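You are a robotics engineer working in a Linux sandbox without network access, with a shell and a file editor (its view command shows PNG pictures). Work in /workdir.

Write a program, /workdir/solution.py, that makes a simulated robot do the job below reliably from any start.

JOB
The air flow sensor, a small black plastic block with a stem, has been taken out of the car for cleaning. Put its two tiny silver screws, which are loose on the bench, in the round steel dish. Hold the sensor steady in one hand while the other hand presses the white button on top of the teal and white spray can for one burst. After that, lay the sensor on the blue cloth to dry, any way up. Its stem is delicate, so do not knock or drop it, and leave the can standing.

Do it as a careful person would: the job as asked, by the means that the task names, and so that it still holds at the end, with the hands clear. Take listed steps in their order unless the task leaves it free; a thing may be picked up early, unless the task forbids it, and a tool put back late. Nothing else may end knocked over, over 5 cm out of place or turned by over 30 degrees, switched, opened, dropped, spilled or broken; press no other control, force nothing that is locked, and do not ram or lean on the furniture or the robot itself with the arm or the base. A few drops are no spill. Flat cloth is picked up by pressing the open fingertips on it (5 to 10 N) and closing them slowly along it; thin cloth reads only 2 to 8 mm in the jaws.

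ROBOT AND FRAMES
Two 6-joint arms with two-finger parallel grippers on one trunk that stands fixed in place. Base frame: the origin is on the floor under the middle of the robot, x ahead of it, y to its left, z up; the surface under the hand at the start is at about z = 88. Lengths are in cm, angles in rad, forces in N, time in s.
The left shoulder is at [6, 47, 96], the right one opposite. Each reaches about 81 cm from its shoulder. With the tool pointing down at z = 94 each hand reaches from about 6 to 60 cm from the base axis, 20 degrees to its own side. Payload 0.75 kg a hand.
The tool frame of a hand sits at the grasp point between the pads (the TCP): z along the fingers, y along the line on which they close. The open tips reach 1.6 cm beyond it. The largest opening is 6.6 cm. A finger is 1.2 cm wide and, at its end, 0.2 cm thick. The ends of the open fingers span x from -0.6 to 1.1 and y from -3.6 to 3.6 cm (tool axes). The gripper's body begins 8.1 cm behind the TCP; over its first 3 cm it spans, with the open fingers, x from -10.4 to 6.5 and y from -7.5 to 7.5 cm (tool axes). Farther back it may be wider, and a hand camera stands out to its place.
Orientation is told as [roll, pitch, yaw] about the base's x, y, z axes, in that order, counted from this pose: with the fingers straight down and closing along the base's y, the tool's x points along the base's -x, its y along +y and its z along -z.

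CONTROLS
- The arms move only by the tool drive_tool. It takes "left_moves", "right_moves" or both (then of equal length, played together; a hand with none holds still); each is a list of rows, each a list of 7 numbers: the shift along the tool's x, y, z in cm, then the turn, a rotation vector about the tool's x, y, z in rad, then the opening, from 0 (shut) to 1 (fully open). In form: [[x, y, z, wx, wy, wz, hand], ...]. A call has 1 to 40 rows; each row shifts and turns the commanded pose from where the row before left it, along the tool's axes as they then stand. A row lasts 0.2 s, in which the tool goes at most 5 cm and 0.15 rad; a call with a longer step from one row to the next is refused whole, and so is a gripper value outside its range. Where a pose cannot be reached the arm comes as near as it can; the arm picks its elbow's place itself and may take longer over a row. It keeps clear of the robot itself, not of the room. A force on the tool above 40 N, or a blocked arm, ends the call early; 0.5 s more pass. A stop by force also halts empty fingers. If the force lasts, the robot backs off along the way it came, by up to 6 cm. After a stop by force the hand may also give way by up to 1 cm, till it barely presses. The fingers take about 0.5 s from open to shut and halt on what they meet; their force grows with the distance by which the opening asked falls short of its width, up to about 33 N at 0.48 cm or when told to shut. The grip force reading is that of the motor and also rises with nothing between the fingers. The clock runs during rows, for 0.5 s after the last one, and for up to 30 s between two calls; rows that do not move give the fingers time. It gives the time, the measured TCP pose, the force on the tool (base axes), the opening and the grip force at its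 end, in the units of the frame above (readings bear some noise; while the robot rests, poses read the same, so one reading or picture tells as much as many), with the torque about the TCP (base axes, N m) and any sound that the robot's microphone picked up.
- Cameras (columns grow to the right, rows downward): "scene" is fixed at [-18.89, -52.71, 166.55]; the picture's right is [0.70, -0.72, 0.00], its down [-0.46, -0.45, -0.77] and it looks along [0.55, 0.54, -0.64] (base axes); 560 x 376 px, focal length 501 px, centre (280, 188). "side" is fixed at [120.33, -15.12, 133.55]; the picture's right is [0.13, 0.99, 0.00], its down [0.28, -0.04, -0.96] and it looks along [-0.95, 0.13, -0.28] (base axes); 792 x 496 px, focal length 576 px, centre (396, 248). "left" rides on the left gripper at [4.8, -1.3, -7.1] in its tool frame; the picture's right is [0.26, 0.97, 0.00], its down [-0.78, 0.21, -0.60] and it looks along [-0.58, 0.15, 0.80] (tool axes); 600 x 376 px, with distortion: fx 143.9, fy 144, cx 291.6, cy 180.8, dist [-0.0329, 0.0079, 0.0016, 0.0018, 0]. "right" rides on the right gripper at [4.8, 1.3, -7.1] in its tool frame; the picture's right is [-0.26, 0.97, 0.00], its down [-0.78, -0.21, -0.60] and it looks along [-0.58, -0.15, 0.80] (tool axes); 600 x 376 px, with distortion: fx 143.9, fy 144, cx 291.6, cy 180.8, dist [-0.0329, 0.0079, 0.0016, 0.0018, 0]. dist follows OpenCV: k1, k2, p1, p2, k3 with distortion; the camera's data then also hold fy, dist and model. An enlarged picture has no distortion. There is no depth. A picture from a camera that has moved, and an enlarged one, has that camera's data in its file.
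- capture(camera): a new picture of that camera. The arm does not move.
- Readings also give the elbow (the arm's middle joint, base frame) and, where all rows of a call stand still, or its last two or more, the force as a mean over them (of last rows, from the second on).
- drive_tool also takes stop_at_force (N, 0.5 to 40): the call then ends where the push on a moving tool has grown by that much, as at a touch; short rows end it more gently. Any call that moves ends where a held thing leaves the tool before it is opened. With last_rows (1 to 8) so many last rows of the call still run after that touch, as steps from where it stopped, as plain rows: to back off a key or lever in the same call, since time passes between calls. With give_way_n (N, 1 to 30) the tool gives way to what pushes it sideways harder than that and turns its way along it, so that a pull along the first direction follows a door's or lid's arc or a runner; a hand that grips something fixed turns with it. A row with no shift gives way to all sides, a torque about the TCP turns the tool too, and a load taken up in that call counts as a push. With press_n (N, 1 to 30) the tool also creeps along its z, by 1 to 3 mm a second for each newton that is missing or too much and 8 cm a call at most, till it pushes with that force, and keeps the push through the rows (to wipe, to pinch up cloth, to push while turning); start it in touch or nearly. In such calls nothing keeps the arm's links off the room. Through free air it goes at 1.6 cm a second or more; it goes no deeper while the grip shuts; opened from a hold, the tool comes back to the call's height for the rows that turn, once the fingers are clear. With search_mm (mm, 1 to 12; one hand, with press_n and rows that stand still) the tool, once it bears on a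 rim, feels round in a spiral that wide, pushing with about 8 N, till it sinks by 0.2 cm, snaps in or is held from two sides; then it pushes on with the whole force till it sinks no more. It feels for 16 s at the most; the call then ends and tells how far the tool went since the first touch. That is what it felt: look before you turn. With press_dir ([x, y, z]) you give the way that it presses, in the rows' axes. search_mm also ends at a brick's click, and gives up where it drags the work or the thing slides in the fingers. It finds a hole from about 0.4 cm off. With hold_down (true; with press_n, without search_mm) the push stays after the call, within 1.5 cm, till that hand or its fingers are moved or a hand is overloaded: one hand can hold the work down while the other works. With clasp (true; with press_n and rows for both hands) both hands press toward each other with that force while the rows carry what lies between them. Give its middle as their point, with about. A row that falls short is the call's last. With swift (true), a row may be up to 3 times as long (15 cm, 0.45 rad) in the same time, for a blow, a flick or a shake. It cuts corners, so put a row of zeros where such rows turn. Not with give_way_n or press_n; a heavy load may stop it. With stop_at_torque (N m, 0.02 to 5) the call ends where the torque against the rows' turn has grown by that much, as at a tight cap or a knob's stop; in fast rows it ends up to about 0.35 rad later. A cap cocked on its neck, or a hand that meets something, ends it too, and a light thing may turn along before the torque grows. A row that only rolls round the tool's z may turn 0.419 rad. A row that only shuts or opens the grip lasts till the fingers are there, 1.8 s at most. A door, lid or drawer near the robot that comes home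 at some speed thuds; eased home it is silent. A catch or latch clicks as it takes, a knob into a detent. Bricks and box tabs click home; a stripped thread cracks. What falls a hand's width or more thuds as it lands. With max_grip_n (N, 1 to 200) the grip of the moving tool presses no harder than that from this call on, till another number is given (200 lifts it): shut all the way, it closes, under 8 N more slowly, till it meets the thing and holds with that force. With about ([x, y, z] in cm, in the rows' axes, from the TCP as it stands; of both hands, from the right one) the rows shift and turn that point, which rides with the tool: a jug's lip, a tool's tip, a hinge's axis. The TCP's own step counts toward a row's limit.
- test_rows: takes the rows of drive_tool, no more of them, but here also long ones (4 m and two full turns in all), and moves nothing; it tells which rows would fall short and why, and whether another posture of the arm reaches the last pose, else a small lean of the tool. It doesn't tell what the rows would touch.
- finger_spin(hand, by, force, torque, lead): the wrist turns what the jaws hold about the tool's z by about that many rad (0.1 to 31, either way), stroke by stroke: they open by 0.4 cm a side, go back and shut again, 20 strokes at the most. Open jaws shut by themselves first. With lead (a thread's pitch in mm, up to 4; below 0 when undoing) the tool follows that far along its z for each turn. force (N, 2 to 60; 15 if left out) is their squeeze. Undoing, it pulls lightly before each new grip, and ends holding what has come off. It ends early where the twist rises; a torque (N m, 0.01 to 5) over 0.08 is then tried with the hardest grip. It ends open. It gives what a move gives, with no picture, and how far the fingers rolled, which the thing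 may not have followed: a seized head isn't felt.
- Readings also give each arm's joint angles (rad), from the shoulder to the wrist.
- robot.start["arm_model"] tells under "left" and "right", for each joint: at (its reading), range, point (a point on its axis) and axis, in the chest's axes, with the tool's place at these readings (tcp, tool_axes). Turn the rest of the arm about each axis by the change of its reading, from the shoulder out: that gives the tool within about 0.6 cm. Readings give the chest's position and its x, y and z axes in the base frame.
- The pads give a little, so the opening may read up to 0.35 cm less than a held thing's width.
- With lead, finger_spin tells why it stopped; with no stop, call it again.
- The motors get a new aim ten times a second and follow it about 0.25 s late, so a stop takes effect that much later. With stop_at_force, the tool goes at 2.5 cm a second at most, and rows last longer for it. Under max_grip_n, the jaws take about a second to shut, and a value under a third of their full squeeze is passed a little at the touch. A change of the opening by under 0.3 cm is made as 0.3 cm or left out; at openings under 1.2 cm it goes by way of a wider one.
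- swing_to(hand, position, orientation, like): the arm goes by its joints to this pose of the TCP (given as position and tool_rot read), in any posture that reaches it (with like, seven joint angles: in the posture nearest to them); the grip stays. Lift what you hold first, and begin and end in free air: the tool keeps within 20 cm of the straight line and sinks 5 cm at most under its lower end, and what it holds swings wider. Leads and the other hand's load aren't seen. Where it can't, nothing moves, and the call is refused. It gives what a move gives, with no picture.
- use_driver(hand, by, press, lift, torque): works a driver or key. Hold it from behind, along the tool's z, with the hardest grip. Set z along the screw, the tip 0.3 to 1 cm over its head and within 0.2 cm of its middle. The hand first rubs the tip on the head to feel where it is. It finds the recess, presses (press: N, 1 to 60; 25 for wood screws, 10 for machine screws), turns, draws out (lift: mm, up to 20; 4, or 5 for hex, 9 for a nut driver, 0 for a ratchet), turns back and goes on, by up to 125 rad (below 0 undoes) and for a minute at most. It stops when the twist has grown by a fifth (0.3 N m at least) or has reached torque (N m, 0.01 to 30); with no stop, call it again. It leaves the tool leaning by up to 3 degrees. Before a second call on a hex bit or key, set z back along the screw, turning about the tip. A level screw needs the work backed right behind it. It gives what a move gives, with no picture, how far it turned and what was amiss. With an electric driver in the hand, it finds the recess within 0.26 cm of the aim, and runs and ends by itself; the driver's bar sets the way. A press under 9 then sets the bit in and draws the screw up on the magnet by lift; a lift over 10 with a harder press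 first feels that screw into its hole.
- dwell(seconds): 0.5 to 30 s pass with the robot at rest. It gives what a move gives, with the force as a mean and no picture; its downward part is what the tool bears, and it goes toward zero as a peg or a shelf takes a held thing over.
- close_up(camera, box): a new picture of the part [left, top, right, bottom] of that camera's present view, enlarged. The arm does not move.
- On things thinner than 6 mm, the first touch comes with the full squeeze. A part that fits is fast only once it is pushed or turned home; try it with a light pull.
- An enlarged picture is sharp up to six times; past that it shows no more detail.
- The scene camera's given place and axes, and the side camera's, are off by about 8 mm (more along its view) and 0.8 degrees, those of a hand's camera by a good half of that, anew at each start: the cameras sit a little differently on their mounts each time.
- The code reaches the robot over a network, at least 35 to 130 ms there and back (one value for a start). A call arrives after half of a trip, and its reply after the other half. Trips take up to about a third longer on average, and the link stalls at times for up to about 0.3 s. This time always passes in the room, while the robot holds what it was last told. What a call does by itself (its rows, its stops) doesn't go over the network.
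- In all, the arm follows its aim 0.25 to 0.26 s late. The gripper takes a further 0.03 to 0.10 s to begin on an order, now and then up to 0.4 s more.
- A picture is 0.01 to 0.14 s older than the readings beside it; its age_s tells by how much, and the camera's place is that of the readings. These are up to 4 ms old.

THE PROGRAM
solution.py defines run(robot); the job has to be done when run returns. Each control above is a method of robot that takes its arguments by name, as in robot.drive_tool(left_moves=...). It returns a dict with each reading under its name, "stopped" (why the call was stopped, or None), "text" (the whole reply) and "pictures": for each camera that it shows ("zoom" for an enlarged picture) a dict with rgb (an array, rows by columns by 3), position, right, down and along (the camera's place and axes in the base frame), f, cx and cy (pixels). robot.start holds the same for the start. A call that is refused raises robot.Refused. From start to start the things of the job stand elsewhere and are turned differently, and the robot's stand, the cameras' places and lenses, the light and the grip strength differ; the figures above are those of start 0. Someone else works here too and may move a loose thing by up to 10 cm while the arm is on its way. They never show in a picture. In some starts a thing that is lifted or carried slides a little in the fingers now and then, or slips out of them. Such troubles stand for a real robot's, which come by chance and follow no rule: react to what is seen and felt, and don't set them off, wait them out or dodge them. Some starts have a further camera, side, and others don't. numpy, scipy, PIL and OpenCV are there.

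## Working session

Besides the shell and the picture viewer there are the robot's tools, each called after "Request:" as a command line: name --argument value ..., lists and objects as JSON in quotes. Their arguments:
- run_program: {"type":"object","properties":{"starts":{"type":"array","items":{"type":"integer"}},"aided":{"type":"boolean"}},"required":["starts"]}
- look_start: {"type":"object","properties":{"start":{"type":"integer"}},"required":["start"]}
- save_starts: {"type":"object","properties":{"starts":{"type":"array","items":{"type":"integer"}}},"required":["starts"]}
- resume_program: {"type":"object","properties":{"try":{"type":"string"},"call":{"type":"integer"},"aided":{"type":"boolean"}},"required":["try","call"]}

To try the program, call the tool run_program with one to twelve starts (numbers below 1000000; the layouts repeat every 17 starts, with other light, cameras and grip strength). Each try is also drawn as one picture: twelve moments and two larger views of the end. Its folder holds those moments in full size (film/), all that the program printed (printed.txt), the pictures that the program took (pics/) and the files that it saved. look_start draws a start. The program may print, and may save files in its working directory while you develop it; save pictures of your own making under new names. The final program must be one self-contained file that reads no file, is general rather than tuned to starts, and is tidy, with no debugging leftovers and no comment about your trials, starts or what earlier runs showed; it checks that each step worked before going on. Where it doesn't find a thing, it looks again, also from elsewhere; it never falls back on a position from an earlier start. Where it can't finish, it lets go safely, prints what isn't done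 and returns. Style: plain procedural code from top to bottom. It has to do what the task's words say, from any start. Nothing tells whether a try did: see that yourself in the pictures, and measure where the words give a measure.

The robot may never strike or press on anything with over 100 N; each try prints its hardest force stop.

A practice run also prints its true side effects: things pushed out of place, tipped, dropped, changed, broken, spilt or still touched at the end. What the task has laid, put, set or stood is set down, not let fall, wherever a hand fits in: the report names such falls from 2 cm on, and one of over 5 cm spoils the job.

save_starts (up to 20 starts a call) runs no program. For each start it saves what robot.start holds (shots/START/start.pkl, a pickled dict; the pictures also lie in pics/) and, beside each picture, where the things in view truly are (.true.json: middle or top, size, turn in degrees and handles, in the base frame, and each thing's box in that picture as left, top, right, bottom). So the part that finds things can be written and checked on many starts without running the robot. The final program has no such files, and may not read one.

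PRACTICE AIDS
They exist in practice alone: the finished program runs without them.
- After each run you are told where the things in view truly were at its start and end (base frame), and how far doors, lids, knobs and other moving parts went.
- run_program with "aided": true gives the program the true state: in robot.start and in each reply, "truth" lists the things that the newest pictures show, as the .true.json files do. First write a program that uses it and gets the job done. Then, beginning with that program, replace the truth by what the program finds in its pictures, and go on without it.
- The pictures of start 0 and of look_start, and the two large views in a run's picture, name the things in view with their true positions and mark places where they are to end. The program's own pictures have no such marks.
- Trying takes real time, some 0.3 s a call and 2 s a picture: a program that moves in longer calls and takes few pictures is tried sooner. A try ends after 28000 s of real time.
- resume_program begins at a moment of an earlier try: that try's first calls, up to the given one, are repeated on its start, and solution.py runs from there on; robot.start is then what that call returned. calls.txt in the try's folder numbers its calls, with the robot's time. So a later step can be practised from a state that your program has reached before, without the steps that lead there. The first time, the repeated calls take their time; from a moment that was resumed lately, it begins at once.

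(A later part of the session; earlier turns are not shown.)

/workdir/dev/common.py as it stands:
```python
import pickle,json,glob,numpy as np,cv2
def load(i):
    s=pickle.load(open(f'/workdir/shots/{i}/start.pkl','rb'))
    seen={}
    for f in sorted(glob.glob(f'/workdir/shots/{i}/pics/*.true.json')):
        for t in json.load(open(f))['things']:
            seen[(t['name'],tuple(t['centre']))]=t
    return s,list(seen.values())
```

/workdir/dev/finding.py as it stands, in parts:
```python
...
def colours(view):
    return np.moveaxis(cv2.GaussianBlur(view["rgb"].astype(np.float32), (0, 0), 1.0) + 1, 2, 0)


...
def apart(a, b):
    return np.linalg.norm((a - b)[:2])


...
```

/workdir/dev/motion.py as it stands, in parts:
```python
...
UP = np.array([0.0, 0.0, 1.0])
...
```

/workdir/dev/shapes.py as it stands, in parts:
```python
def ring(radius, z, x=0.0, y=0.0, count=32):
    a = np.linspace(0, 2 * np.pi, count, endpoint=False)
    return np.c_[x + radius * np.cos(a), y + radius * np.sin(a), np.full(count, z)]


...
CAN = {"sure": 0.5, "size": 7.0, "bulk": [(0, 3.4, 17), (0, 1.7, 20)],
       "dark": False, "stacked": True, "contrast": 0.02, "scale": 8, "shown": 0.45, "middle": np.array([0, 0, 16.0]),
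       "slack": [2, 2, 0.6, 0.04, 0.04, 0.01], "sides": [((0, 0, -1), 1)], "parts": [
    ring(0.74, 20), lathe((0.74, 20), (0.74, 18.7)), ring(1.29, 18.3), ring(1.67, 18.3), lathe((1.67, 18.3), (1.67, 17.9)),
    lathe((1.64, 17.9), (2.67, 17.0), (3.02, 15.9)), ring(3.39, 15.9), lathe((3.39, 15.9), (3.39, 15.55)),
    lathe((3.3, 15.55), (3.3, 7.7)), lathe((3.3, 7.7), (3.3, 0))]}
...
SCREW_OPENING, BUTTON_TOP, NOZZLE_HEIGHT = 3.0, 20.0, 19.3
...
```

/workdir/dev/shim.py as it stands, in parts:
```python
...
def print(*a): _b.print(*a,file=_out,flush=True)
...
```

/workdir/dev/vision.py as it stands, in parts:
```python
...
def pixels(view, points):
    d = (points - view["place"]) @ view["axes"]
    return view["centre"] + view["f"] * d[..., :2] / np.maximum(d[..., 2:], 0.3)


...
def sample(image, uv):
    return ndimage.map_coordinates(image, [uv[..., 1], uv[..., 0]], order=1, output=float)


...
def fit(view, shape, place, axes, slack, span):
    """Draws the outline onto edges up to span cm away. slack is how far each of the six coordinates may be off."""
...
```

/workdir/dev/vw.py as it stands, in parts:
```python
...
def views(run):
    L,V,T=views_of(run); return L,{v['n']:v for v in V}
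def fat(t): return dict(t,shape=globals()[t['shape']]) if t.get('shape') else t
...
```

```bash
cd /workdir/dev && cat job.py
```

```text
def look_from_above(robot, hands, point, heights):
    hand = min(hands, key=lambda hand: apart(point, shoulder(hand)) + 25 * bool(arms[hand]["held"]))
    if not arms[other_hand(hand)]["held"]:
        park(robot, other_hand(hand))
    travel(robot, hand, plan_lookout([hand], point, heights)[1])
    return hand


def stations(robot, near):
    """Brings one camera after another to bear, with the points that it is to show: fixed cameras first, then the hands."""
    for hand in HANDS:
        if not arms[hand]["held"]:
            park(robot, hand)
    points = bench_points(4)
    yield from [(camera, points) for camera in cameras if camera not in HANDS]
    for spot in sorted(LOOKOUTS, key=lambda spot: apart(spot, near)):
        try:
            hand = look_from_above(robot, HANDS, spot, (26,))
        except Setback:
            continue
        yield hand, points[np.linalg.norm(points - spot, axis=1) < 22]


def look_closely(robot, camera, thing, radius):
    found = refit(look(robot, camera, middle_of(thing), thing["shape"]["size"] + radius), thing, radius)
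    LOG('fit', camera, found)
    return found


def track(robot, hand, name, radius):
    """Places the thing afresh, and with it the height at which this arm meets the bench."""
    found = look_closely(robot, hand, things[name], radius)
    if found["score"] < found["shape"]["sure"]:
        raise Setback(f"the {name} is not where it was seen")
    things[name] = found
    arms[hand]["level"] = np.clip(floor_of(found), BENCH - 0.5, BENCH + 1.5)


def find(robot, name):
    detect = {"can": cans_in, "dish": dishes_in, "cloth": cloths_in, "sensor": sensors_in}[name]
    near, best = things.get(name, {"place": LOOKOUTS[0]})["place"], {"score": 0}
    for count, (camera, _) in enumerate(stations(robot, near)):
        view = enlarge(robot, camera, cameras[camera]["size"] * [0.5, 0.25], 0.7 if camera in HANDS else 1)
        for thing in sorted(detect(view), key=score_of, reverse=True)[:3]:
            if "shape" in thing and thing["score"] > 0.35:
                thing = look_closely(robot, camera, thing, 1.5)
            best = max(best, thing, key=score_of)
        if best["score"] > best.get("shape", DISH)["sure"] + max(0.14 - 0.04 * count, 0):
            things[name] = best
            LOG('found '+name, camera, best)
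            return
    raise Setback(f"the {name} was not found")


def inspect(robot, hands, name):
    """Places the can or the dish with a hand's camera. If it has gone, it is looked for again."""
    for _ in range(2):
        hand = look_from_above(robot, hands, middle_of(things[name]), (11, 17))
        if works(track, robot, hand, name, 5.0):
            return
        find(robot, name)
    raise Setback(f"the {name} does not show from near by")


def mind_can(robot, hand):
    """Places the can afresh if the hand works next to it."""
    if apart(things["can"]["place"], arms[hand]["place"]) < 16:
        found = look_closely(robot, hand, {**things["can"], "shape": CAN_BODY}, 3.0)
        if found["score"] > CAN["sure"]:
            things["can"] = {**found, "shape": CAN}


def close_in(robot, hand, name, pose, width, within):
    """Goes along the tool's axis to the pose, which is worked out from a new picture at every stop."""
    arm = arms[hand]
    for _ in range(8):
        track(robot, hand, name, 1.5)
        place, axes = pose()
        off = (place - arm["place"]) @ axes
        if (np.abs(off) < within).all():
            return
        if off[2] > 2:
            mind_can(robot, hand)
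        goal = joints_for(hand, place, axes)
        if np.linalg.norm(turn_between(arm["axes"], axes)) > 0.35 or joint_room(goal) < -0.1 or clearance(hand, goal, width, name) < 0.2:
            raise Setback(f"the way to the {name} has to be planned anew")
        back = 3.5 if off[2] > 5 or np.hypot(*off[:2]) > 0.8 else 0.0
        reach(robot, hand, place - back * axes[:, 2], axes, 1.2 if back else 0.7, 0.3 if back else 0.15)
    raise Setback(f"the hand did not settle at the {name}")


def touch_down(robot, hand, depth):
    """Lowers the tool until it bears on something, then takes the push off."""
    touched = any(lag > 0.35 for lag in sink(robot, hand, np.arange(0.25, depth, 0.25)))
    drive(robot, hand, [arms[hand]["q"] + arms[hand]["sag"]] * 2)
    if not touched:
        raise Setback(f"the {hand} hand did not touch down")


def take(robot, hand, name, widths, force):
    """Shuts the fingers in one go, which leaves the thing no time to topple, and lifts it a little."""
    arm, thing = arms[hand], things[name]
    set_fingers(robot, hand, 0, max_grip_n=force)
    if not widths[0] < arm["width"] < widths[1]:
        raise Setback(f"the fingers did not get the {name}")
    arm["held"] = {"shape": thing["shape"], "width": arm["width"], "axes": arm["axes"].T @ thing["axes"],
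                   "place": (thing["place"] - arm["place"]) @ arm["axes"], "source": (arm["place"], arm["axes"])}
    del things[name]
    shift(robot, hand, 2 * UP, 0.7)
    shift(robot, hand, way_out(arm["axes"]))
    check_grip(hand)
    tried.clear()


def let_go(robot, hand, width, way):
    """Opens the fingers slowly and draws the hand away."""
    set_fingers(robot, hand, min(width, FULL_OPENING), 4)
    arms[hand]["held"] = None
    shift(robot, hand, way, 1.0)
    set_fingers(robot, hand, FULL_OPENING)


def check_grip(hand):
    arm = arms[hand]
    if not arm["held"] or arm["width"] < 0.4 * arm["held"]["width"]:
        arm["held"] = None
        raise Setback(f"the {hand} hand has lost its load")


def back_off(robot):
    """Takes both hands up and away from whatever they were at; empty ones open."""
    for hand, arm in arms.items():
        works(check_grip, hand)
        if not arm["held"] and arm["opening"] < 0.2:
            works(set_fingers, robot, hand, min(max(arm["width"] + 1.5, 2.0), FULL_OPENING), 5)
        if clearance(hand, arm["q"], arm["width"]) < 3:
            works(shift, robot, hand, way_out(arm["axes"]))
        if not arm["held"] and arm["opening"] < 0.99:
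            works(set_fingers, robot, hand, FULL_OPENING)


def holder():
    return next((hand for hand in HANDS if arms[hand]["held"]), None)


def screw_guesses(robot, near):
    """Likely screws: the good ones as each camera's pictures come in, then the doubtful ones."""
    doubtful = []
    for camera, points in stations(robot, near):
        found = [screw for view in tiles(robot, camera, points, 14) for screw in screws_in(view)]
        doubtful += [screw for screw in found if screw["score"] > 0.4]
        yield from sorted((screw for screw in found if screw["score"] > 0.62), key=score_of, reverse=True)
    yield from sorted(doubtful, key=score_of, reverse=True)[:25]


def confirm_screw(robot, hands, guess):
    """Has a hand look at the guess from near by."""
    things.pop("other screw", None)
    things["screw"] = guess
    hands = [hand for hand in hands if works(plan_screw_pick, [hand])] or hands
    hand = look_from_above(robot, hands, guess["place"], (11, 17, 26))
    mind_can(robot, hand)
    view, spot = look(robot, hand, guess["place"], 7.5), np.r_[middle_of(guess)[:2], BENCH]
    found = screws_in(view) + screws_near(view, spot + np.vstack([ring(3.0, 0, count=6), 0 * UP]), 2.0)
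    found = [look_closely(robot, hand, screw, 0.7) for screw in distinct(found, 0.45)[:3] if not in_dish(screw["place"])]
    found = distinct(found, 0.6)
    if not found:
        raise Setback("that was no screw")
    things.update(zip(("screw", "other screw"), found))
    return hand


def find_screw(robot, near):
    """Goes from guess to guess until a hand that also reaches the dish has a screw in close view."""
    hands, passed = dish_hands(), []
    for guess in screw_guesses(robot, near):
        if all(apart(guess["place"], place) > 3 for place in passed):
            LOG('guess', '', guess)
            try:
                return confirm_screw(robot, hands, guess)
            except Setback:
                passed.append(things.pop("screw")["place"])
    raise Setback("no screw was found")


def pick_screw(robot, hand):
    _, axes = plan_screw_pick([hand])
    tried.append(axes)
    travel(robot, hand, joints_for(hand, screw_grip(things["screw"], axes) - 7 * axes[:, 2], axes))
    set_fingers(robot, hand, SCREW_OPENING)
    close_in(robot, hand, "screw", lambda: (screw_grip(things["screw"], axes), axes), SCREW_OPENING, [0.25, 0.15, 0.3])
    if abs(things["screw"]["axes"][2, 2]) < 0.7:
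        touch_down(robot, hand, 1.6)
    take(robot, hand, "screw", (0.1, 1.0), 200)


def release_screw(robot, hand, taken):
    inspect(robot, [hand], "dish")
    place, axes = plan_release(hand, taken)
    travel(robot, hand, joints_for(hand, place + way_out(axes), axes))
    track(robot, hand, "dish", 2.0)
    place, axes = plan_release(hand, taken)
    reach(robot, hand, place + 0.5 * way_out(axes), axes, 1.2, 0.3)
    track(robot, hand, "dish", 1.0)
    place, axes = plan_release(hand, taken)
    reach(robot, hand, place, axes, 0.7, 0.3)
    check_grip(hand)
    let_go(robot, hand, 1.8, way_out(axes))


def screws_in_dish(robot, hand, wanted):
    """The screws that show in the dish. If they are too few, the hand and then the fixed cameras take another look."""
    cells = np.vstack([ring(4.6, DISH_FLOOR, count=12), ring(1.7, DISH_FLOOR, count=4)])
    best = []
    for count, camera in enumerate([hand, hand] + [camera for camera in cameras if camera not in HANDS]):
        if count == 1:
            look_from_above(robot, [hand], things["dish"]["place"], (17, 26))
        if camera != hand:
            park(robot, hand)
        dish = look_closely(robot, camera, things["dish"], 2.5)
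        if dish["score"] > DISH["sure"]:
            view = look(robot, camera, dish["place"] + DISH_FLOOR * UP, 6.5)
            found = distinct(screws_near(view, dish["place"] + cells @ dish["axes"].T, 1.5), 0.42)[:4]
            best = max(best, distinct([look_closely(robot, camera, screw, 0.6) for screw in found], 0.56), key=len)
        if len(best) >= wanted:
            break
    return best


def stow_screws(robot):
    """Carries screws over until two have been set down and two show in the dish. Tells whether they do."""
    taken, released, searches = [], 0, 0
    for _ in range(12):
        try:
            if not holder():
                searches += 1
                hand = find_screw(robot, things.pop("screw", {"place": LOOKOUTS[0]})["place"])
                searches = 0
                pick_screw(robot, hand)
            hand = holder()
            release_screw(robot, hand, taken)
            released += 1
            taken = screws_in_dish(robot, hand, min(released, 2))
            print('in dish', len(taken))
        except (Setback, robot.Refused) as setback:
            recover(robot, setback)
        if released >= 2 and len(taken) >= 2 or searches >= 2:
            break
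    if holder():
        raise Setback("a screw could not be brought into the dish")
    if len(taken) < 2:
        taken = screws_in_dish(robot, dish_hands()[0], 2)
    if len(taken) < 2 and released < 2:
        raise Setback(f"only {released} of the screws could be found and taken")
    if len(taken) < 2:
        print("Both screws were set down in the dish, but not both could be seen there.")


def see_held_sensor(robot, hand):
    """Notes how the sensor now sits in the fingers."""
    check_grip(hand)
    arm, held = arms[hand], arms[hand]["held"]
    shape = {**SENSOR, "slack": [0.4, 0.4, 0.4, 0.25, 0.25, 0.25], "shown": 0.4, "middle": -held["place"] @ held["axes"]}
    place, axes = arm["place"] + arm["axes"] @ held["place"], arm["axes"] @ held["axes"]
    view = look(robot, hand, place + axes @ SENSOR["middle"], 5.5)
    turned = [turn_by(angle * arm["axes"][:, 1]) for angle in (0, -0.15, 0.15, -0.3, 0.3, -0.5, 0.5, -0.7, 0.7)]
    found = refine(view, shape, [(arm["place"] + turn @ (place - arm["place"]), turn @ axes) for turn in turned], 0.5, 4)
    LOG('held', hand, dict(found, shape=SENSOR))
    if found["score"] > 0.5:
        held.update(place=(found["place"] - arm["place"]) @ arm["axes"], axes=arm["axes"].T @ found["axes"])


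def pick_sensor(robot):
    things.pop("other screw", None)
    find(robot, "sensor")
    hands = [hand for hand in HANDS if works(plan_sensor_pick, [hand])] or HANDS
    hand = look_from_above(robot, hands, middle_of(things["sensor"]), (13, 22))
    mind_can(robot, hand)
    track(robot, hand, "sensor", 4.5)
    _, grip = plan_sensor_pick([hand])
    opening = min(grip["width"] + 2.6, FULL_OPENING)

    def pose():
        axes = things["sensor"]["axes"] @ grip["axes"].T
        return things["sensor"]["place"] - axes @ grip["place"], axes

    place, axes = pose()
    tried.append(axes)
    travel(robot, hand, joints_for(hand, place - 8 * axes[:, 2], axes))
    set_fingers(robot, hand, opening)
    close_in(robot, hand, "sensor", pose, opening, [0.2, 0.2, 0.25])
    take(robot, hand, "sensor", (grip["width"] - 0.7, grip["width"] + 0.7), 25)
    see_held_sensor(robot, hand)


def nozzle_way(robot, hand):
    """The way that the red nozzle faces. If the hand does not see it, it faces away."""
    can = things["can"]
    centre, ways = can["place"] + can["axes"] @ (NOZZLE_HEIGHT * UP), ring(1, 0, count=72)
    view = look(robot, hand, centre, 2.5)
    toward = (view["place"] - centre) * [1, 1, 0] / apart(view["place"], centre)
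    ways = ways[ways @ toward > 0.25]
    r, g, b = colours(view)
    redness = np.max([sample(r / g, pixels(view, centre + 0.74 * ways + z * UP)) for z in (-0.15, 0, 0.15)], 0) - 1.35
    way = np.maximum(redness, 0) @ ways if redness.max() > 0 else -toward
    print('nozzle', way / np.linalg.norm(way), redness.max())
    return way / np.linalg.norm(way)


def press_button(robot, hand):
    """Presses down until the button clicks and comes straight back up. Gives up if the finger slides."""
    arm = arms[hand]
    start, aims = arm["place"], [arm["aim"]]
    for lag in sink(robot, hand, np.r_[0.5:2.0:0.5, 2.0:14.0:1.0]):
        aims.append(arm["aim"])
        print('press', arm["place"] - start, round(lag, 2), arm["clicked"])
        for c in cameras:
            if c not in HANDS and arm["clicked"]: TAG[0]='burst'; look(robot, c, things["can"]["place"] + [-8, 0, 18], 14); TAG[0]=''
        if arm["clicked"] or apart(arm["place"], start) > 0.8 or start[2] - arm["place"][2] > 2.4:
            break
    drive(robot, hand, aims[::-2] + aims[:1])


def spray(robot):
    if not holder():
        pick_sensor(robot)
    holding, hand = holder(), other_hand(holder())
    inspect(robot, [hand], "can")
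    axes = plan_press(hand)
    travel(robot, hand, joints_for(hand, button_pose(axes) + way_out(axes), axes))
    track(robot, hand, "can", 2.0)
    nozzle = nozzle_way(robot, hand)
    reach(robot, hand, button_pose(axes) + 1.5 * UP - 1.5 * axes[:, 2], axes, 1.0, 0.3)
    see_held_sensor(robot, holding)
    presenting = plan_presenting(holding, nozzle)
    travel(robot, holding, joints_for(holding, *presenting))
    reach(robot, holding, *presenting, 1.0, 0.3)
    track(robot, hand, "can", 1.5)
    set_fingers(robot, hand, 0)
    reach(robot, hand, button_pose(axes) + 0.9 * UP, axes, 0.7, 0.15)
    TAG[0]='shut'; look_closely(robot, hand, things["can"], 1.0); TAG[0]=''
    check_grip(holding)
    arms[hand]["clicked"] = False
    works(press_button, robot, hand)
    works(shift, robot, hand, way_out(axes))
    if not arms[hand]["clicked"]:
        raise Setback("the button did not click")


def on_cloth(robot, hand, spot, radius):
    """Whether the hand sees blue all round the spot."""
    view = look(robot, hand, spot, radius + 1)
    around = pixels(view, spot * [1, 1, 0] + ring(radius, BENCH, count=60))
    around = around[(sample(view["free"], around) > 0.9) & (sample(view["rgb"].max(2), around) > 90)]
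    print('blue', len(around), sample(is_blue(view), around).mean())
    return len(around) > 15 and sample(is_blue(view), around).mean() > 0.8


def set_sensor_down(robot, hand, place, axes):
    arm = arms[hand]
    reach(robot, hand, place + 1.5 * UP, axes, 0.7, 0.3)
    check_grip(hand)
    touch_down(robot, hand, 3.8)
    print('touch', arm["place"] - place)
    held = arm["held"]
    things["sensor"] = {"shape": SENSOR, "place": arm["place"] + arm["axes"] @ held["place"], "axes": arm["axes"] @ held["axes"]}
    let_go(robot, hand, held["width"] + 1.4, UP - 8 * arm["axes"][:, 2])


def lay_sensor(robot):
    if not holder():
        pick_sensor(robot)
    hand = holder()
    park(robot, other_hand(hand))
    find(robot, "cloth")
    for height in (8, 3):
        see_held_sensor(robot, hand)
        spot, place, axes = plan_lay(hand, arms[hand]["held"], things["cloth"]["place"])
        travel(robot, hand, joints_for(hand, place + height * UP, axes))
        mind_can(robot, hand)
        if not on_cloth(robot, hand, spot, 4.5):
            raise Setback("the cloth is not under the sensor")
    set_sensor_down(robot, hand, place, axes)
    track(robot, hand, "sensor", 2.0)
    if not on_cloth(robot, hand, things["sensor"]["place"] + things["sensor"]["axes"] @ [0, 0, 3], 4.0):
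        raise Setback("the sensor does not lie on the cloth")


def put_back(robot):
    """Sets whatever a hand still holds down where it came from."""
    hand = holder()
    if not hand:
        return
    held = arms[hand]["held"]
    place, axes = held["source"]
    if held["shape"] is SENSOR:
        _, place, axes = plan_lay(hand, held, place)
    travel(robot, hand, joints_for(hand, place + 6 * UP, axes))
    if held["shape"] is SENSOR:
        set_sensor_down(robot, hand, place, axes)
    else:
        reach(robot, hand, place + 0.3 * UP, axes, 0.7, 0.3)
        let_go(robot, hand, 1.8, way_out(axes))


def survey(robot):
    """Checks both hand cameras against their fingers and finds the things that stay where they are."""
    unsure = [hand for hand in HANDS if not measure_mount(robot, hand)]
    for name in ("can", "dish", "cloth"):
        find(robot, name)
    for hand in unsure:
        for spot in sorted(LOOKOUTS, key=lambda spot: apart(spot, shoulder(hand)))[:4]:
            if works(look_from_above, robot, [hand], spot, (11, 17)) and measure_mount(robot, hand):
                break
    inspect(robot, HANDS, "can")


def withdraw(robot):
    back_off(robot)
    for hand in HANDS:
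        park(robot, hand)


def recover(robot, setback):
    print(f"Setback: {setback}.")
    back_off(robot)


def persist(robot, step, tries):
    """Tries a step until it works. Tells whether it did."""
    for _ in range(tries):
        try:
            step(robot)
            return True
        except (Setback, robot.Refused) as setback:
            recover(robot, setback)
    return False


def run(robot):
    things.clear()
    tried.clear()
    wake_arms(robot)
    wake_cameras(robot)
    to_do = ["putting the screws in the dish", "spraying the sensor", "laying the sensor on the cloth"]
    if persist(robot, survey, 2) and persist(robot, stow_screws, 1):
        to_do.pop(0)
        if persist(robot, spray, 6):
            to_do.pop(0)
        if (len(to_do) == 1 or holder()) and persist(robot, lay_sensor, 5):
            to_do.pop()
    if not persist(robot, put_back, 3):
        to_do.append("letting go safely")
    if not persist(robot, withdraw, 3):
        to_do.append("taking the hands clear")
    print(f"Not done: {', '.join(to_do)}." if to_do else "The job is done.")
```

```bash
cd /workdir/dev && for f in rep.py calls.py vw.py ed.py dv.py t10.py t11.py t17.py t18.py t42.py t41.py; do echo "#### $f"; cat $f; done; ls /workdir /workdir/runs /workdir/shots | head -120
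```

```text
#### rep.py
# python3 rep.py NNN : a short account of each run of that batch
import sys,glob,re,pickle,numpy as np
for d in sorted(glob.glob(f'/workdir/runs/{sys.argv[1]}_start*'),key=lambda d:int(d.split('start')[1])):
    T=open(d+'/dbg.txt').read().split('\n'); out=[]; low={}
    for l in T:
        m=re.match(r'\[(\d+)\] (fit|held|guess|found \w+) (\w*) (\w*) ([\d.-]+) at',l)
        if m:
            if m[2]=='guess': out.append('g'+m[1])
            continue
        if l.startswith('press'): lastp=l; continue
        if 'click' in l and 'heard' in l: out.append('CLICK'+re.match(r'\s*(\[\d+\])',l)[1]); continue
        if l.startswith('mount'): out.append('m'+l.split()[2]); continue
        if l.startswith('blue'): out.append('b%s/%.2f'%(l.split()[1],float(l.split()[2]))); continue
        if l.startswith('nozzle'): out.append(l[:l.index(']')+1]); continue
        if l.startswith('Setback'):
            n=[re.match(r'\s*\[(\d+)\]',x) for x in T[:T.index(l)+1] if re.match(r'\s*\[(\d+)\]',x)]; T[T.index(l)]=''
            l=f"\n   !!{n[-1][1] if n else ''} {l[9:]}"
        if l: out.append(l)
    P=[l for l in T if l.startswith('press')]
    print(d.split('/')[-1],' | '.join(out),'|',P[-1] if P else '')
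#### calls.py
# python3 calls.py run lo hi : the calls with readings and truth
import sys,pickle,numpy as np
np.set_printoptions(precision=2,suppress=True,linewidth=220)
L=pickle.load(open(f'/workdir/runs/{sys.argv[1]}/log.pkl','rb'))
name=sys.argv[4] if len(sys.argv)>4 else None
for e in L['log']:
    if int(sys.argv[2])<=e['n']<=int(sys.argv[3]):
        k,a=e['call']; h=a.get('camera') or next((x[:-6] for x in a if x.endswith('_moves')),'')
        tr=[np.array(t['centre']) for t in e.get('truth',[]) if name and name in t['name'] and 'driver' not in t['name']]
        s=f"{e['n']} t={e.get('time_s')} {'>'.join(e['stack'][-4:-1])} {h}"
        if h in('left','right') and k=='drive_tool': s+=f" rows {len(a[h+'_moves'])} p {np.array(e[h+'_position'])} w {e[h+'_gripper_width']} g {e[h+'_grasp_force']} F {e[h+'_wrist_force']}"
        print(s,*tr)
#### vw.py
# python3 vw.py run cols width n1 n2 ... : pictures with their fits
for f in 'motion shapes vision looking finding planning dv'.split(): exec(open('/workdir/dev/'+f+'.py').read())
def views(run):
    L,V,T=views_of(run); return L,{v['n']:v for v in V}
def fat(t): return dict(t,shape=globals()[t['shape']]) if t.get('shape') else t
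def pic(L,V,n,run=''):
    v=V[n]; im=np.ascontiguousarray(v['rgb'][:,:,::-1]); txt=f"{run} {n} {v['cam']}"
    for m,what,cam,t in L['fits']:
        if m==n and t.get('shape') and what in('fit','held'): draw(v,fat(t)['shape'],t['place'],t['axes'],im,sp=6); txt+=f" {t['shape']} {t['score']:.2f}"
    return label(im,txt)
if __name__=='__main__':
    ims=[]
    for a in sys.argv[3:]:
        if '_start' in a: run=a; L,V=views(run); continue
        if a.isdigit(): ns=[int(a)]
        elif '-' in a: lo,hi=map(int,a.split('-')); ns=[n for n in V if lo<=n<=hi]
        else: ns=[e['n'] for e in L['log'] if e['n'] in V and (e['tag']==a or a in e['stack'])]
        ims+=[pic(L,V,n,run[9:]) for n in ns]
    mont(ims,'/workdir/dev/m.png',int(sys.argv[1]),int(sys.argv[2]))
#### ed.py
def sub(f,old,new):
    s=open(f).read(); assert s.count(old)==1,(f,old,s.count(old)); open(f,'w').write(s.replace(old,new))
def fn(f,name,new):
    import re
    s=open(f).read(); a=s.index('def '+name+'('); m=re.search(r'\n\n\n(?=\S)',s[a:]); b=a+m.start()+1 if m else len(s)
    if not new: s=s[:a]+s[b+2:]
    else: s=s[:a]+new.strip('\n')+'\n'+s[b:]
    open(f,'w').write(s)
#### dv.py
import os,pickle,glob,json,sys,time
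D=os.path.dirname(os.path.abspath(__file__)) if '__file__' in dir() else '.'
from mont import mont
def draw(view,shape,place,axes,im=None,col=(0,0,255),sp=4):
    im=np.ascontiguousarray(view['rgb'][:,:,::-1]) if im is None else im
    for u in pixels(view,outline(view,shape,place,axes,sp)[0]):
        if abs(u).max()<3000: cv2.circle(im,tuple((u*16).astype(int)),12,col,-1,cv2.LINE_AA,4)
    return im
def label(im,t,y=18,col=(0,255,255)):
    cv2.putText(im,str(t),(4,y),0,0.55,(0,0,0),3); cv2.putText(im,str(t),(4,y),0,0.55,col,1); return im
def logof(run): return pickle.load(open(f'/workdir/runs/{run}/log.pkl','rb'))
np.set_printoptions(precision=2,suppress=True,linewidth=200)
def views_of(run,tags=None):
    L=logof(run)
    class R: start=L['start']
    wake_arms(R); wake_cameras(R); T={}
    for e in [L['start']]+L['log']:
        for t in e.get('truth',[]): T.setdefault(t['name'],{})[tuple(t['centre'])]=t
    out=[]
    for e in L['log']:
        if 'zoom' in e['pictures'] and (tags is None or e['tag'] in tags):
            v=as_view(e['pictures']['zoom']); h=e['call'][1]['camera']; arms.update(e['arms'])
            if h in HANDS: v['place']=v['place']+arms[h]['axes']@arms[h]['mount']; hide_fingers(v,h)
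            v.update(cam=h,n=e['n'],tag=e['tag'],arms=e['arms'],things=e['things'],truth=e.get('truth',[])); out.append(v)
    return L,out,{k:list(v.values()) for k,v in T.items()}
SURVEY=sorted(os.path.basename(p) for p in glob.glob('/workdir/runs/009_*'))
#### t10.py
for f in 'motion shapes vision looking finding dv'.split(): exec(open(f+'.py').read())
for d,_ in SENSOR['sides']: a,l=resting(SENSOR,d); assert np.allclose(a@d/np.linalg.norm(d),-UP),(d,a@d)
from common import load
def rep(F,t):
    F=sorted(F,key=lambda f:-f['score']); g=[f for f in F if np.linalg.norm((f['place']-t)[:2])<4.5]; b=[f for f in F if np.linalg.norm((f['place']-t)[:2])>=4.5]
    return (f"{g[0]['score']:.2f}/{np.linalg.norm((g[0]['place']-t)[:2]):.1f}" if g else '   --   ')+(f"({b[0]['score']:.2f})" if b else '      ')
for kind,fn in (('sensor cleaner can',cans_in),('steel parts dish',dishes_in),('shop cloth',cloths_in),('air flow sensor',sensors_in)):
    if kind[:5] not in sys.argv[1:] and len(sys.argv)>1: continue
    print(kind); t0=time.time()
    for run in SURVEY:
        L,V,T=views_of(run,['wide']); t=np.array(T[kind][0]['centre'])
        print(run[9:],' '.join(rep(fn(v),t) for v in [cameras['scene'],cameras['side']]+V))
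    print(time.time()-t0)
#### t11.py
for f in 'motion shapes vision looking finding dv'.split(): exec(open(f+'.py').read())
def crop(v,f,half,txt):
    im=draw(v,f['shape'],f['place'],f['axes'],sp=5); c=pixels(v,middle_of(f)); r=int(half*pixels_per_cm(v,middle_of(f)))+2
    raw=cv2.getRectSubPix(np.ascontiguousarray(v['rgb'][:,:,::-1]),(2*r,2*r),tuple(map(float,c))); im=cv2.resize(raw,(160,160),interpolation=cv2.INTER_CUBIC)
    for u in pixels(v,outline(v,f['shape'],f['place'],f['axes'],r/12)[0]): cv2.circle(im,tuple((((u-c)*80/r+79.5)*16).astype(int)),6,(0,0,255),-1,cv2.LINE_AA,4)
    cv2.putText(im,txt,(2,12),0,0.42,(0,255,255),1); return im
if __name__=='__main__':
  good=[];bad=[];t0=time.time()
  for run in (SURVEY+['008_start21','008_start33'])[int(sys.argv[1])::2]:
    L,V,T=views_of(run,['tile']); S=np.array([t['centre'] for t in T['cross-head screw']]); out=[[] for _ in S]; fb=[]
    things.clear()
    for v in V:
        for f in screws_in(v):
            d=np.linalg.norm((S-f['place'])[:,:2],axis=1); st='S' if f['axes'][2,2]>.8 else 'L'; txt=f"{run[9:]} {v['cam'][:2]}{v['n']} {st} {f['score']:.2f}"
            if d.min()<(3.3 if v['cam'] not in HANDS else 4.2): out[d.argmin()].append(f"{v['cam'][:2]}{st}{f['score']:.2f}"[:].replace('0.','')); good.append((f['score'],crop(v,f,2,txt)))
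            else: fb.append(f['score']); bad.append((f['score'],crop(v,f,2,txt)))
    print(run[9:],' | '.join(' '.join(o) for o in out),'|| false',len(fb),np.sort(fb)[::-1][:5])
  print(time.time()-t0)
  good.sort(key=lambda x:x[0]); bad.sort(key=lambda x:-x[0])
  mont([g[1] for g in good[:24]]+[g[1] for g in bad[:48]],f'm{sys.argv[1]}.png',12,160,160)
#### t17.py
for f in 'motion shapes vision looking finding planning dv'.split(): exec(open(f+'.py').read())
from common import load
G=sensor_grips(); print(len(G),[(w,sum(g[0]==w and g[3]==wd for g in G)) for _,_,wd,w in SENSOR_PINCHES])
def setup(i):
    s,T=load(i)
    class R: start=s
    wake_arms(R); things.clear(); g=lambda n:[t for t in T if t['name']==n]
    B=lambda t:np.r_[t['centre'][:2],BENCH]
    things['can']=dict(shape=CAN,place=B(g('sensor cleaner can')[0]),axes=np.eye(3))
    things['dish']=dict(shape=DISH,place=B(g('steel parts dish')[0]),axes=np.eye(3))
    things['cloth']=dict(place=B(g('shop cloth')[0]))
    t=g('air flow sensor')[0]; things['sensor']=dict(shape=SENSOR,place=B(t),axes=turn_z(np.radians(t['yaw'])))
    return [B(t) for t in g('cross-head screw')]+{4:[np.array([25.1,-1.3,88])],16:[np.array([22.6,-4,88])]}.get(i,[])
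def desc(h,p,a,w,t=None):
    q=joints_for(h,p,a); return f"{h} tilt {np.degrees(np.arccos(-a[2,2])):.0f} gap {clearance(h,q,w,t):.1f} q {q}"
if __name__=='__main__':
  for i in range(17):
    S=setup(i); print('== layout',i); t0=time.time()
    hands=[h for h in HANDS if works(plan_release,h,[])]
    for k in range(2):
        things['screw']=dict(shape=SCREW,place=S[k],axes=np.eye(3)); things['screw2']=dict(shape=SCREW,place=S[1-k],axes=np.eye(3))
        try:
            h,a=plan_screw_pick(hands); print(' screw',desc(h,screw_grip(things['screw'],a),a,3,'screw'))
            h,q=plan_lookout([h],S[k],(12,18,26)); print('    look',desc(h,*tool_pose(h,q),6.6),tool_pose(h,q)[0])
        except Setback as e: print(' !!',e)
    del things['screw'],things['screw2']
    for h in hands: o,p,a=plan_release(h,[]); print(' release',o,desc(h,p,a,2,'bench'))
    try:
        h,held=plan_sensor_pick(HANDS); s=things['sensor']; a=s['axes']@held['axes'].T; p=s['place']-a@held['place']; print(' sensor',held['width'],desc(h,p,a,6.6,'sensor'))
        del things['sensor']; arms[h]['held']=held
        _,p,a=plan_lay(h,held,things['cloth']); print(' lay',desc(h,p,a,5,'sensor'),'down',(a@held['axes'])[2]*-1)
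        o=other_hand(h); a=plan_press(o); print(' press',desc(o,button_pose(a),a,0,'can')); arms[o]['q']=joints_for(o,button_pose(a),a)
        q=plan_presenting(h,np.array([-1,0,0.])); p,a=tool_pose(h,q); print(' present',desc(h,p,a,4),'stem',(a@held['axes'])[:,2]*-1,'at',p+a@(held['place']+held['axes']@[0,0,1.8])-things['can']['place'])
    except Setback as e: print(' !!',e)
    print(' t',round(time.time()-t0,1))
#### t18.py
exec(open('t17.py').read().split("if __name__")[0])
# feasibility of every rest pose of the sensor after it has been moved
rng=np.random.default_rng(0); import collections
sensor_grips=lambda:G
res=collections.defaultdict(list)
for n in range(140):
    i=n%17; setup(i); s=things['sensor']; a=rng.uniform(0,6.3); p=s['place']+rng.uniform(3,10)*np.array([np.cos(a),np.sin(a),0])
    if np.linalg.norm((p-things['can']['place'])[:2])<9 or p[0]<25: continue
    k=n%7; pl,ax=poses_at(SENSOR,p)[k*24+rng.integers(24)]; things['sensor']=dict(shape=SENSOR,place=pl,axes=ax)
    try:
        h,held=plan_sensor_pick(HANDS); a=ax@held['axes'].T; res[k].append(f"{h[0]}{held['width']:.0f}/{np.degrees(np.arccos(-a[2,2])):.0f}")
    except Setback as e: res[k].append(f'FAIL{p[:2].round()}L{i}')
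for k in range(7): print(k,' '.join(res[k]))
#### t42.py
exec(open('/workdir/dev/vw.py').read().split("if __name__")[0])
S=pickle.load(open('screws.pkl','rb'))
for s in S: t=s['fit']; s['c']=t['score']+0.45*(loneness(s['view'],t['place'],t['axes'])-0.6)+0.05*(t['axes'][2,2]>0.7)
F=sorted([s['c'] for s in S if s['d']>=4.5 and not s['dish']])[::-1]; FD=sorted([s['c'] for s in S if s['d']>=3.3 and s['dish']])[::-1]
T=sorted([s['c'] for s in S if s['d']<3 and not s['dish'] and s['fit']['score']>0.48]); TD=sorted([s['c'] for s in S if s['d']<2.5 and s['dish'] and s['fit']['score']>0.48])
print('F',np.array(F[:8]),'T',np.array(T[:24:2]),'\nFD',np.array(FD[:5]),'TD',np.array(TD[:24:2]))
#### t41.py
exec(open('/workdir/dev/vw.py').read().split("if __name__")[0])
S=pickle.load(open('screws.pkl','rb'))
def loneness(view, place, axes):
    view = shrunk(view, 30 / pixels_per_cm(view, place))
    scale = pixels_per_cm(view, place)
    detail = cv2.GaussianBlur(np.abs(log_grey(view, 0.03 * scale) - log_grey(view, 0.12 * scale)), (0, 0), 0.06 * scale)
    points, normals, _ = outline(view, SCREW, place, axes, 3.0)
    uv = pixels(view, points)
    around = np.vstack([uv + away * scale * normals for away in (0.35, 0.65, 0.95)])
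    around = around[sample(view["free"], around) > 0.9]
    if len(around)<5: return 0
    r, g, b = (sample(view["rgb"][..., k], around) for k in range(3))
    ground = (r < 1.25 * g) & (g > 50)
    own = np.percentile(sample(detail, uv - 0.1 * scale * normals), 25)
    return np.mean(ground / (1 + (K * sample(detail, around) / (own+1e-4)) ** 2))
for K in (2,3,4):
    for s in S: s['p']=loneness(s['view'],s['fit']['place'],s['fit']['axes'])
    for w in (0.3,0.45,0.6):
        for s in S: s['c']=s['fit']['score']+w*(s['p']-0.6)
        F=sorted([s['c'] for s in S if s['d']>=4.5 and not s['dish']])[::-1]; FD=sorted([s['c'] for s in S if s['d']>=3.3 and s['dish']])[::-1]
        T=sorted([s['c'] for s in S if s['d']<3 and not s['dish'] and s['fit']['score']>0.48]); TD=sorted([s['c'] for s in S if s['d']<2.5 and s['dish'] and s['fit']['score']>0.48])
        print(K,w,'F',np.array(F[:5]),'T',np.array(T[:24:3]),'FD',np.array(FD[:3]),'TD',np.array(TD[:15:3]))
K=3
for s in S: s['p']=loneness(s['view'],s['fit']['place'],s['fit']['axes']); s['c']=s['fit']['score']+0.45*(s['p']-0.6)
exec('def crop'+open('t40.py').read().split('def crop')[1].split('F=sorted')[0])
F=sorted([s for s in S if s['d']>=4.5],key=lambda s:-s['c'])[:12]
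T=sorted([s for s in S if s['d']<3 and s['c']>0.38 and not s['dish']],key=lambda s:s['c'])[:24]
cv2.imwrite('m.png',np.vstack([np.hstack([crop(s) for s in (F+T)[i:i+6]]) for i in range(0,36,6)]))
/workdir:
__pycache__
dev
pics
runs
shots
solution.py
start0

/workdir/runs:
002_start0
003_start0
004_start0
005_start0
006_start0
006_start8
007_start0
008_start21
008_start33
009_start17
009_start18
009_start19
009_start20
009_start22
009_start23
009_start24
009_start25
009_start26
009_start27
009_start28
009_start29
010_start8
011_start8
012_start8
013_start0
013_start8
014_start0
015_start0
015_start1
015_start2
015_start3
015_start4
015_start5
016_start10
016_start3
016_start5
016_start6
016_start7
016_start9

/workdir/shots:
0
1
10
11
12
13
14
15
16
2
3
4
5
6
7
8
9
```

View /workdir/start0/pics/000_scene.png

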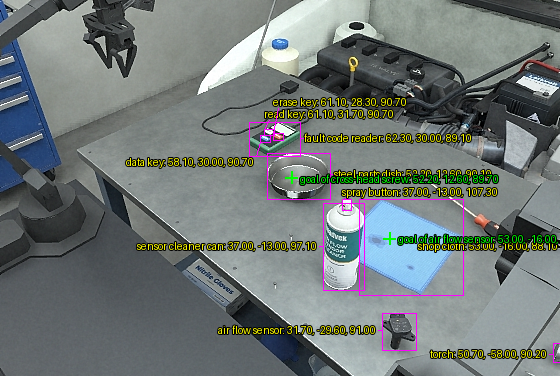

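```bash
cd /workdir/dev && (python3 t11.py 0 > o0.txt 2>&1 & python3 t11.py 1 > o1.txt 2>&1; wait); cat o0.txt o1.txt
```

```text
17 siS1.04 siS92 leS91 leS1.02 leS93 riS74 riS63 riS82 | scS65 scL49 scL54 scS77 scL37 siL92 siS99 siS93 leS98 leS1.00 leS1.02 leS29 leS90 riS88 riS67 riS79 || false 149 [0.76 0.67 0.66 0.63 0.63]
19 scS81 scS74 siL87 siL80 siS87 siS97 siL43 leL94 leS1.01 leS1.00 riS73 riL52 riS72 | scL70 scS73 siS82 siS91 siS82 leS99 leS1.01 leS63 || false 139 [0.79 0.74 0.74 0.7  0.65]
22 scL66 scL67 scL67 siS58 leL-10 leS94 leS98 leS88 riL-04 riS41 riL-08 riS59 riL-04 riS56 | scS73 scL85 scS68 scS78 siS92 siL91 leS72 leS70 leS82 riL23 riS14 riL26 riS50 riL27 || false 110 [0.66 0.64 0.64 0.61 0.58]
24 scS64 scS59 scS63 siS71 siL66 siS84 leS94 leS97 leS98 riS64 riS62 riS57 | scS58 scS64 scS63 scS62 siS1.00 siS93 siS94 leS1.07 leS98 riL-09 riS72 riL-02 riS76 riS-09 riS79 || false 143 [0.77 0.75 0.62 0.61 0.6 ]
26 scS61 scS60 siS90 leS1.10 leS1.03 leS1.01 riS74 riS44 riS67 | scS62 scS61 siS93 leS1.01 leS97 leS32 leS1.02 leS1.05 riS46 riS26 riS46 || false 166 [0.64 0.62 0.6  0.59 0.58]
28 scS1.00 scL72 scS86 leS1.11 leS95 leS1.04 riS81 riL67 riS81 | scL70 scS82 scS82 scL87 siS67 leS1.09 leS1.00 leS1.06 riS77 riL60 riS76 || false 132 [0.81 0.66 0.63 0.61 0.59]
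21 scS57 scS58 scS59 siL71 siL75 siS93 siS77 siL83 leS47 leS47 leS40 | scS63 scS67 siS98 siL98 siL95 siS97 siS99 leS1.08 leS1.04 leS1.00 riS90 riS88 riS89 || false 156 [0.7  0.61 0.59 0.59 0.58]
547.0303921699524
18 scS62 siL48 leS56 leS60 riS74 riS89 | scS42 scS44 siL65 siS63 leS1.03 leS98 leS1.01 leS29 riS84 riS85 riS88 || false 130 [0.76 0.69 0.69 0.69 0.69]
20 siL81 riS64 riS65 riS61 | scS75 scL52 scS71 siL65 leS77 leS72 leS76 riS69 || false 150 [0.82 0.59 0.57 0.55 0.53]
23 scS69 scS69 siS88 siS86 leS99 leS1.10 leS1.04 leL59 leS1.05 riS48 riS30 riS61 | scS69 siS72 leS1.05 leS1.10 leS1.07 riS72 riL-03 riS64 riL-02 riS85 || false 134 [0.69 0.69 0.69 0.69 0.61]
25 scL63 scS84 scL68 scL64 scS81 scL75 siL90 leL59 leS92 leS86 riS68 | scS96 scS98 scS76 siS91 siS78 leS73 leS64 || false 118 [0.7  0.57 0.57 0.56 0.55]
27 scS71 scS69 siS93 leS26 | scL75 scS59 siS68 || false 130 [0.65 0.65 0.65 0.64 0.63]
29 scL56 siS84 siL77 siS92 leS59 leS56 leS56 | scL72 siS99 siS95 siS87 leS41 leS43 leS45 || false 158 [0.68 0.67 0.66 0.61 0.59]
33 scS67 scS68 siS77 leS98 leL52 leS99 leS92 leS99 leS90 | siS62 riS65 riS67 riS65 || false 135 [0.7  0.69 0.69 0.63 0.63]
499.32208585739136
```

```bash
cd /workdir/dev && python3 - <<'E'
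from common import load
import numpy as np
for i in range(17):
    s,T=load(i)
    g=lambda n:[np.round(t['centre'][:2]).astype(int).tolist() for t in T if t['name']==n]
    print(i,'side' in s['pictures'],'can',g('sensor cleaner can'),'dish',g('steel parts dish'),'cloth',g('shop cloth'),'sens',g('air flow sensor'),'scr',g('cross-head screw'))
print([t for t in T if t['name']=='shop cloth'])
E
```

```text
0 True can [[37, -13]] dish [[52, 13]] cloth [[53, -16]] sens [[32, -30]] scr [[26, -6], [38, 1]]
1 True can [[37, -13]] dish [[52, 11]] cloth [[53, -16]] sens [[29, -32]] scr [[24, 12], [33, 2]]
2 True can [[37, -13]] dish [[65, 11]] cloth [[53, -16]] sens [[52, -33]] scr [[32, -4], [38, 9]]
3 True can [[37, -8]] dish [[53, 16]] cloth [[53, -11]] sens [[38, -26]] scr [[31, -9], [31, 9]]
4 True can [[37, -13]] dish [[61, 9]] cloth [[53, -16]] sens [[32, -28]] scr [[36, 16]]
5 True can [[42, -18]] dish [[61, -1]] cloth [[58, -21]] sens [[43, -35]] scr [[31, -4], [40, -11]]
6 True can [[42, -13]] dish [[54, 9]] cloth [[58, -16]] sens [[47, -38]] scr [[36, -8], [32, 1]]
7 True can [[37, -13]] dish [[52, 8]] cloth [[53, -16]] sens [[34, -38]] scr [[35, -3], [30, 0]]
8 True can [[37, -13]] dish [[67, 13]] cloth [[53, -16]] sens [[55, -38]] scr [[50, -4], [37, 14]]
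9 True can [[37, -18]] dish [[53, 5]] cloth [[53, -21]] sens [[40, -45]] scr [[33, -1], [37, -8]]
10 True can [[37, 17]] dish [[57, 41]] cloth [[53, 14]] sens [[29, -8]] scr [[38, 38], [43, 28]]
11 True can [[37, -18]] dish [[63, 10]] cloth [[53, -21]] sens [[59, -38]] scr [[41, -3], [43, -4]]
12 True can [[37, -13]] dish [[53, 15]] cloth [[53, -16]] sens [[42, -31]] scr [[28, 14], [33, 20]]
13 True can [[42, -18]] dish [[62, 5]] cloth [[58, -21]] sens [[48, -41]] scr [[46, 8], [50, 13]]
14 True can [[37, -13]] dish [[60, 6]] cloth [[53, -16]] sens [[34, -36]] scr [[33, -6], [47, -2]]
15 True can [[37, -8]] dish [[55, 19]] cloth [[53, -11]] sens [[49, -43]] scr [[40, 20], [40, 4]]
16 True can [[37, -8]] dish [[53, 17]] cloth [[53, -11]] sens [[36, -28]] scr [[40, 2]]
[{'name': 'shop cloth', 'centre': [53.0, -11.0, 88.1], 'corners': [[64.0, -19.9, 88.3], [61.9, 0.0, 88.1], [42.1, -2.2, 88.1], [44.3, -21.9, 88.1]], 'top_z': 88.3, 'own_corners': [[42.1, -2.2, 88.1], [44.3, -21.9, 88.1], [64.0, -19.9, 88.3], [61.9, 0.0, 88.1]], 'lies_open': 1.0, 'box': [122, 371, 318, 459]}]
```

```bash
cd /workdir/dev && python3 vw.py 4 420 015_start0 nozzle_way 015_start1 nozzle_way 015_start2 nozzle_way 015_start4 nozzle_way 016_start3 nozzle_way 016_start6 nozzle_way 016_start9 nozzle_way 016_start10 nozzle_way; python3 rep.py 015 | grep -o 'start[0-9]*\|nozzle[^|]*\|off [^|]*' | tr '\n' ' '; python3 rep.py 016 | grep -o 'start[0-9]*\|nozzle[^|]*\|off [^|]*' | tr '\n' ' '
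```

```text
start0 nozzle [-1.   -0.09  0.  ]  start1 nozzle [-0.99 -0.11  0.  ]  start2 nozzle [-1.   -0.07  0.  ]  start3 start4 nozzle [-1.   -0.06  0.  ]  start5 start3 nozzle [-1.   -0.04  0.  ]  off [-13.3  -2.4   2.5]  start5 start6 nozzle [-1.   -0.09  0.  ]  off [-10.6  -1.6   1.1]  start7 start9 nozzle [-1.   -0.03  0.  ]  off [-11.9   1.5   0.2]  start10 nozzle [-0.99 -0.17  0.  ]  off [-11.7  -3.2   0.6]  
```

View /workdir/dev/m.png

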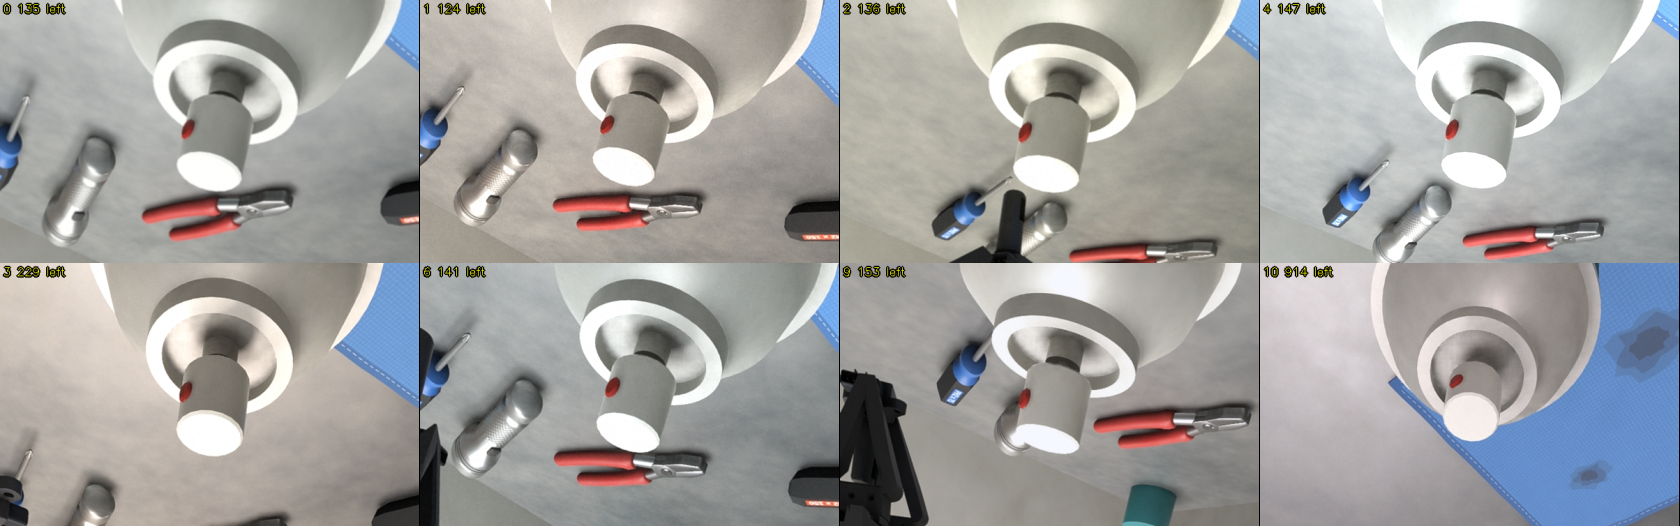

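```bash
cd /workdir/dev && cat > t43.py <<'E'
exec(open('/workdir/dev/vw.py').read().split("if __name__")[0])
for run in '015_start0 015_start1 015_start2 015_start4 016_start3 016_start6 016_start9 016_start10'.split():
    L,V=views(run); n=[e['n'] for e in L['log'] if 'nozzle_way' in e['stack']][0]; view=V[n]; can=fat(view['things']['can'])
    out=[]
    BUT={**CAN,'parts':CAN['parts'][:2],'scale':30,'middle':NOZZLE_HEIGHT*UP}
    sc,p2,a2=fit(view,BUT,can['place'],can['axes'],[.3,.3,.3,.01,.01,.01],0.2)
    for pl,ax in((can['place'],can['axes']),(p2,a2)):
      for R in (0.74,0.78,0.82):
        centre, ways = pl+ax@(NOZZLE_HEIGHT*UP), ring(1, 0, count=72)
        toward = (view["place"] - centre) * [1, 1, 0] / apart(view["place"], centre)
        ways = ways[ways @ toward > 0.25]
        r, g, b = colours(view)
        redness = np.max([sample(r / g, pixels(view, centre + R * ways + z * UP)) for z in (-0.15, 0, 0.15)], 0) - 1.35
        way = np.maximum(redness, 0) @ ways; out.append(np.arctan2(-way[1],-way[0]))
    print(run,np.array(out),round(sc,2))
E
python3 t43.py
```

```text
015_start0 [ 0.09  0.04 -0.05  0.09  0.05 -0.03] 0.61
015_start1 [ 0.11  0.06 -0.04  0.11  0.08 -0.03] 0.58
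015_start2 [ 0.07  0.03 -0.06  0.07  0.03 -0.06] 0.55
015_start4 [ 0.06  0.02 -0.07  0.08  0.04 -0.02] 0.53
016_start3 [ 0.04 -0.02 -0.11  0.03 -0.04 -0.11] 0.68
016_start6 [ 0.09  0.02 -0.07  0.11  0.07 -0.03] 0.59
016_start9 [ 0.03 -0.01 -0.06  0.04  0.   -0.05] 0.56
016_start10 [0.17 0.1  0.03 0.14 0.06 0.  ] 0.67
```

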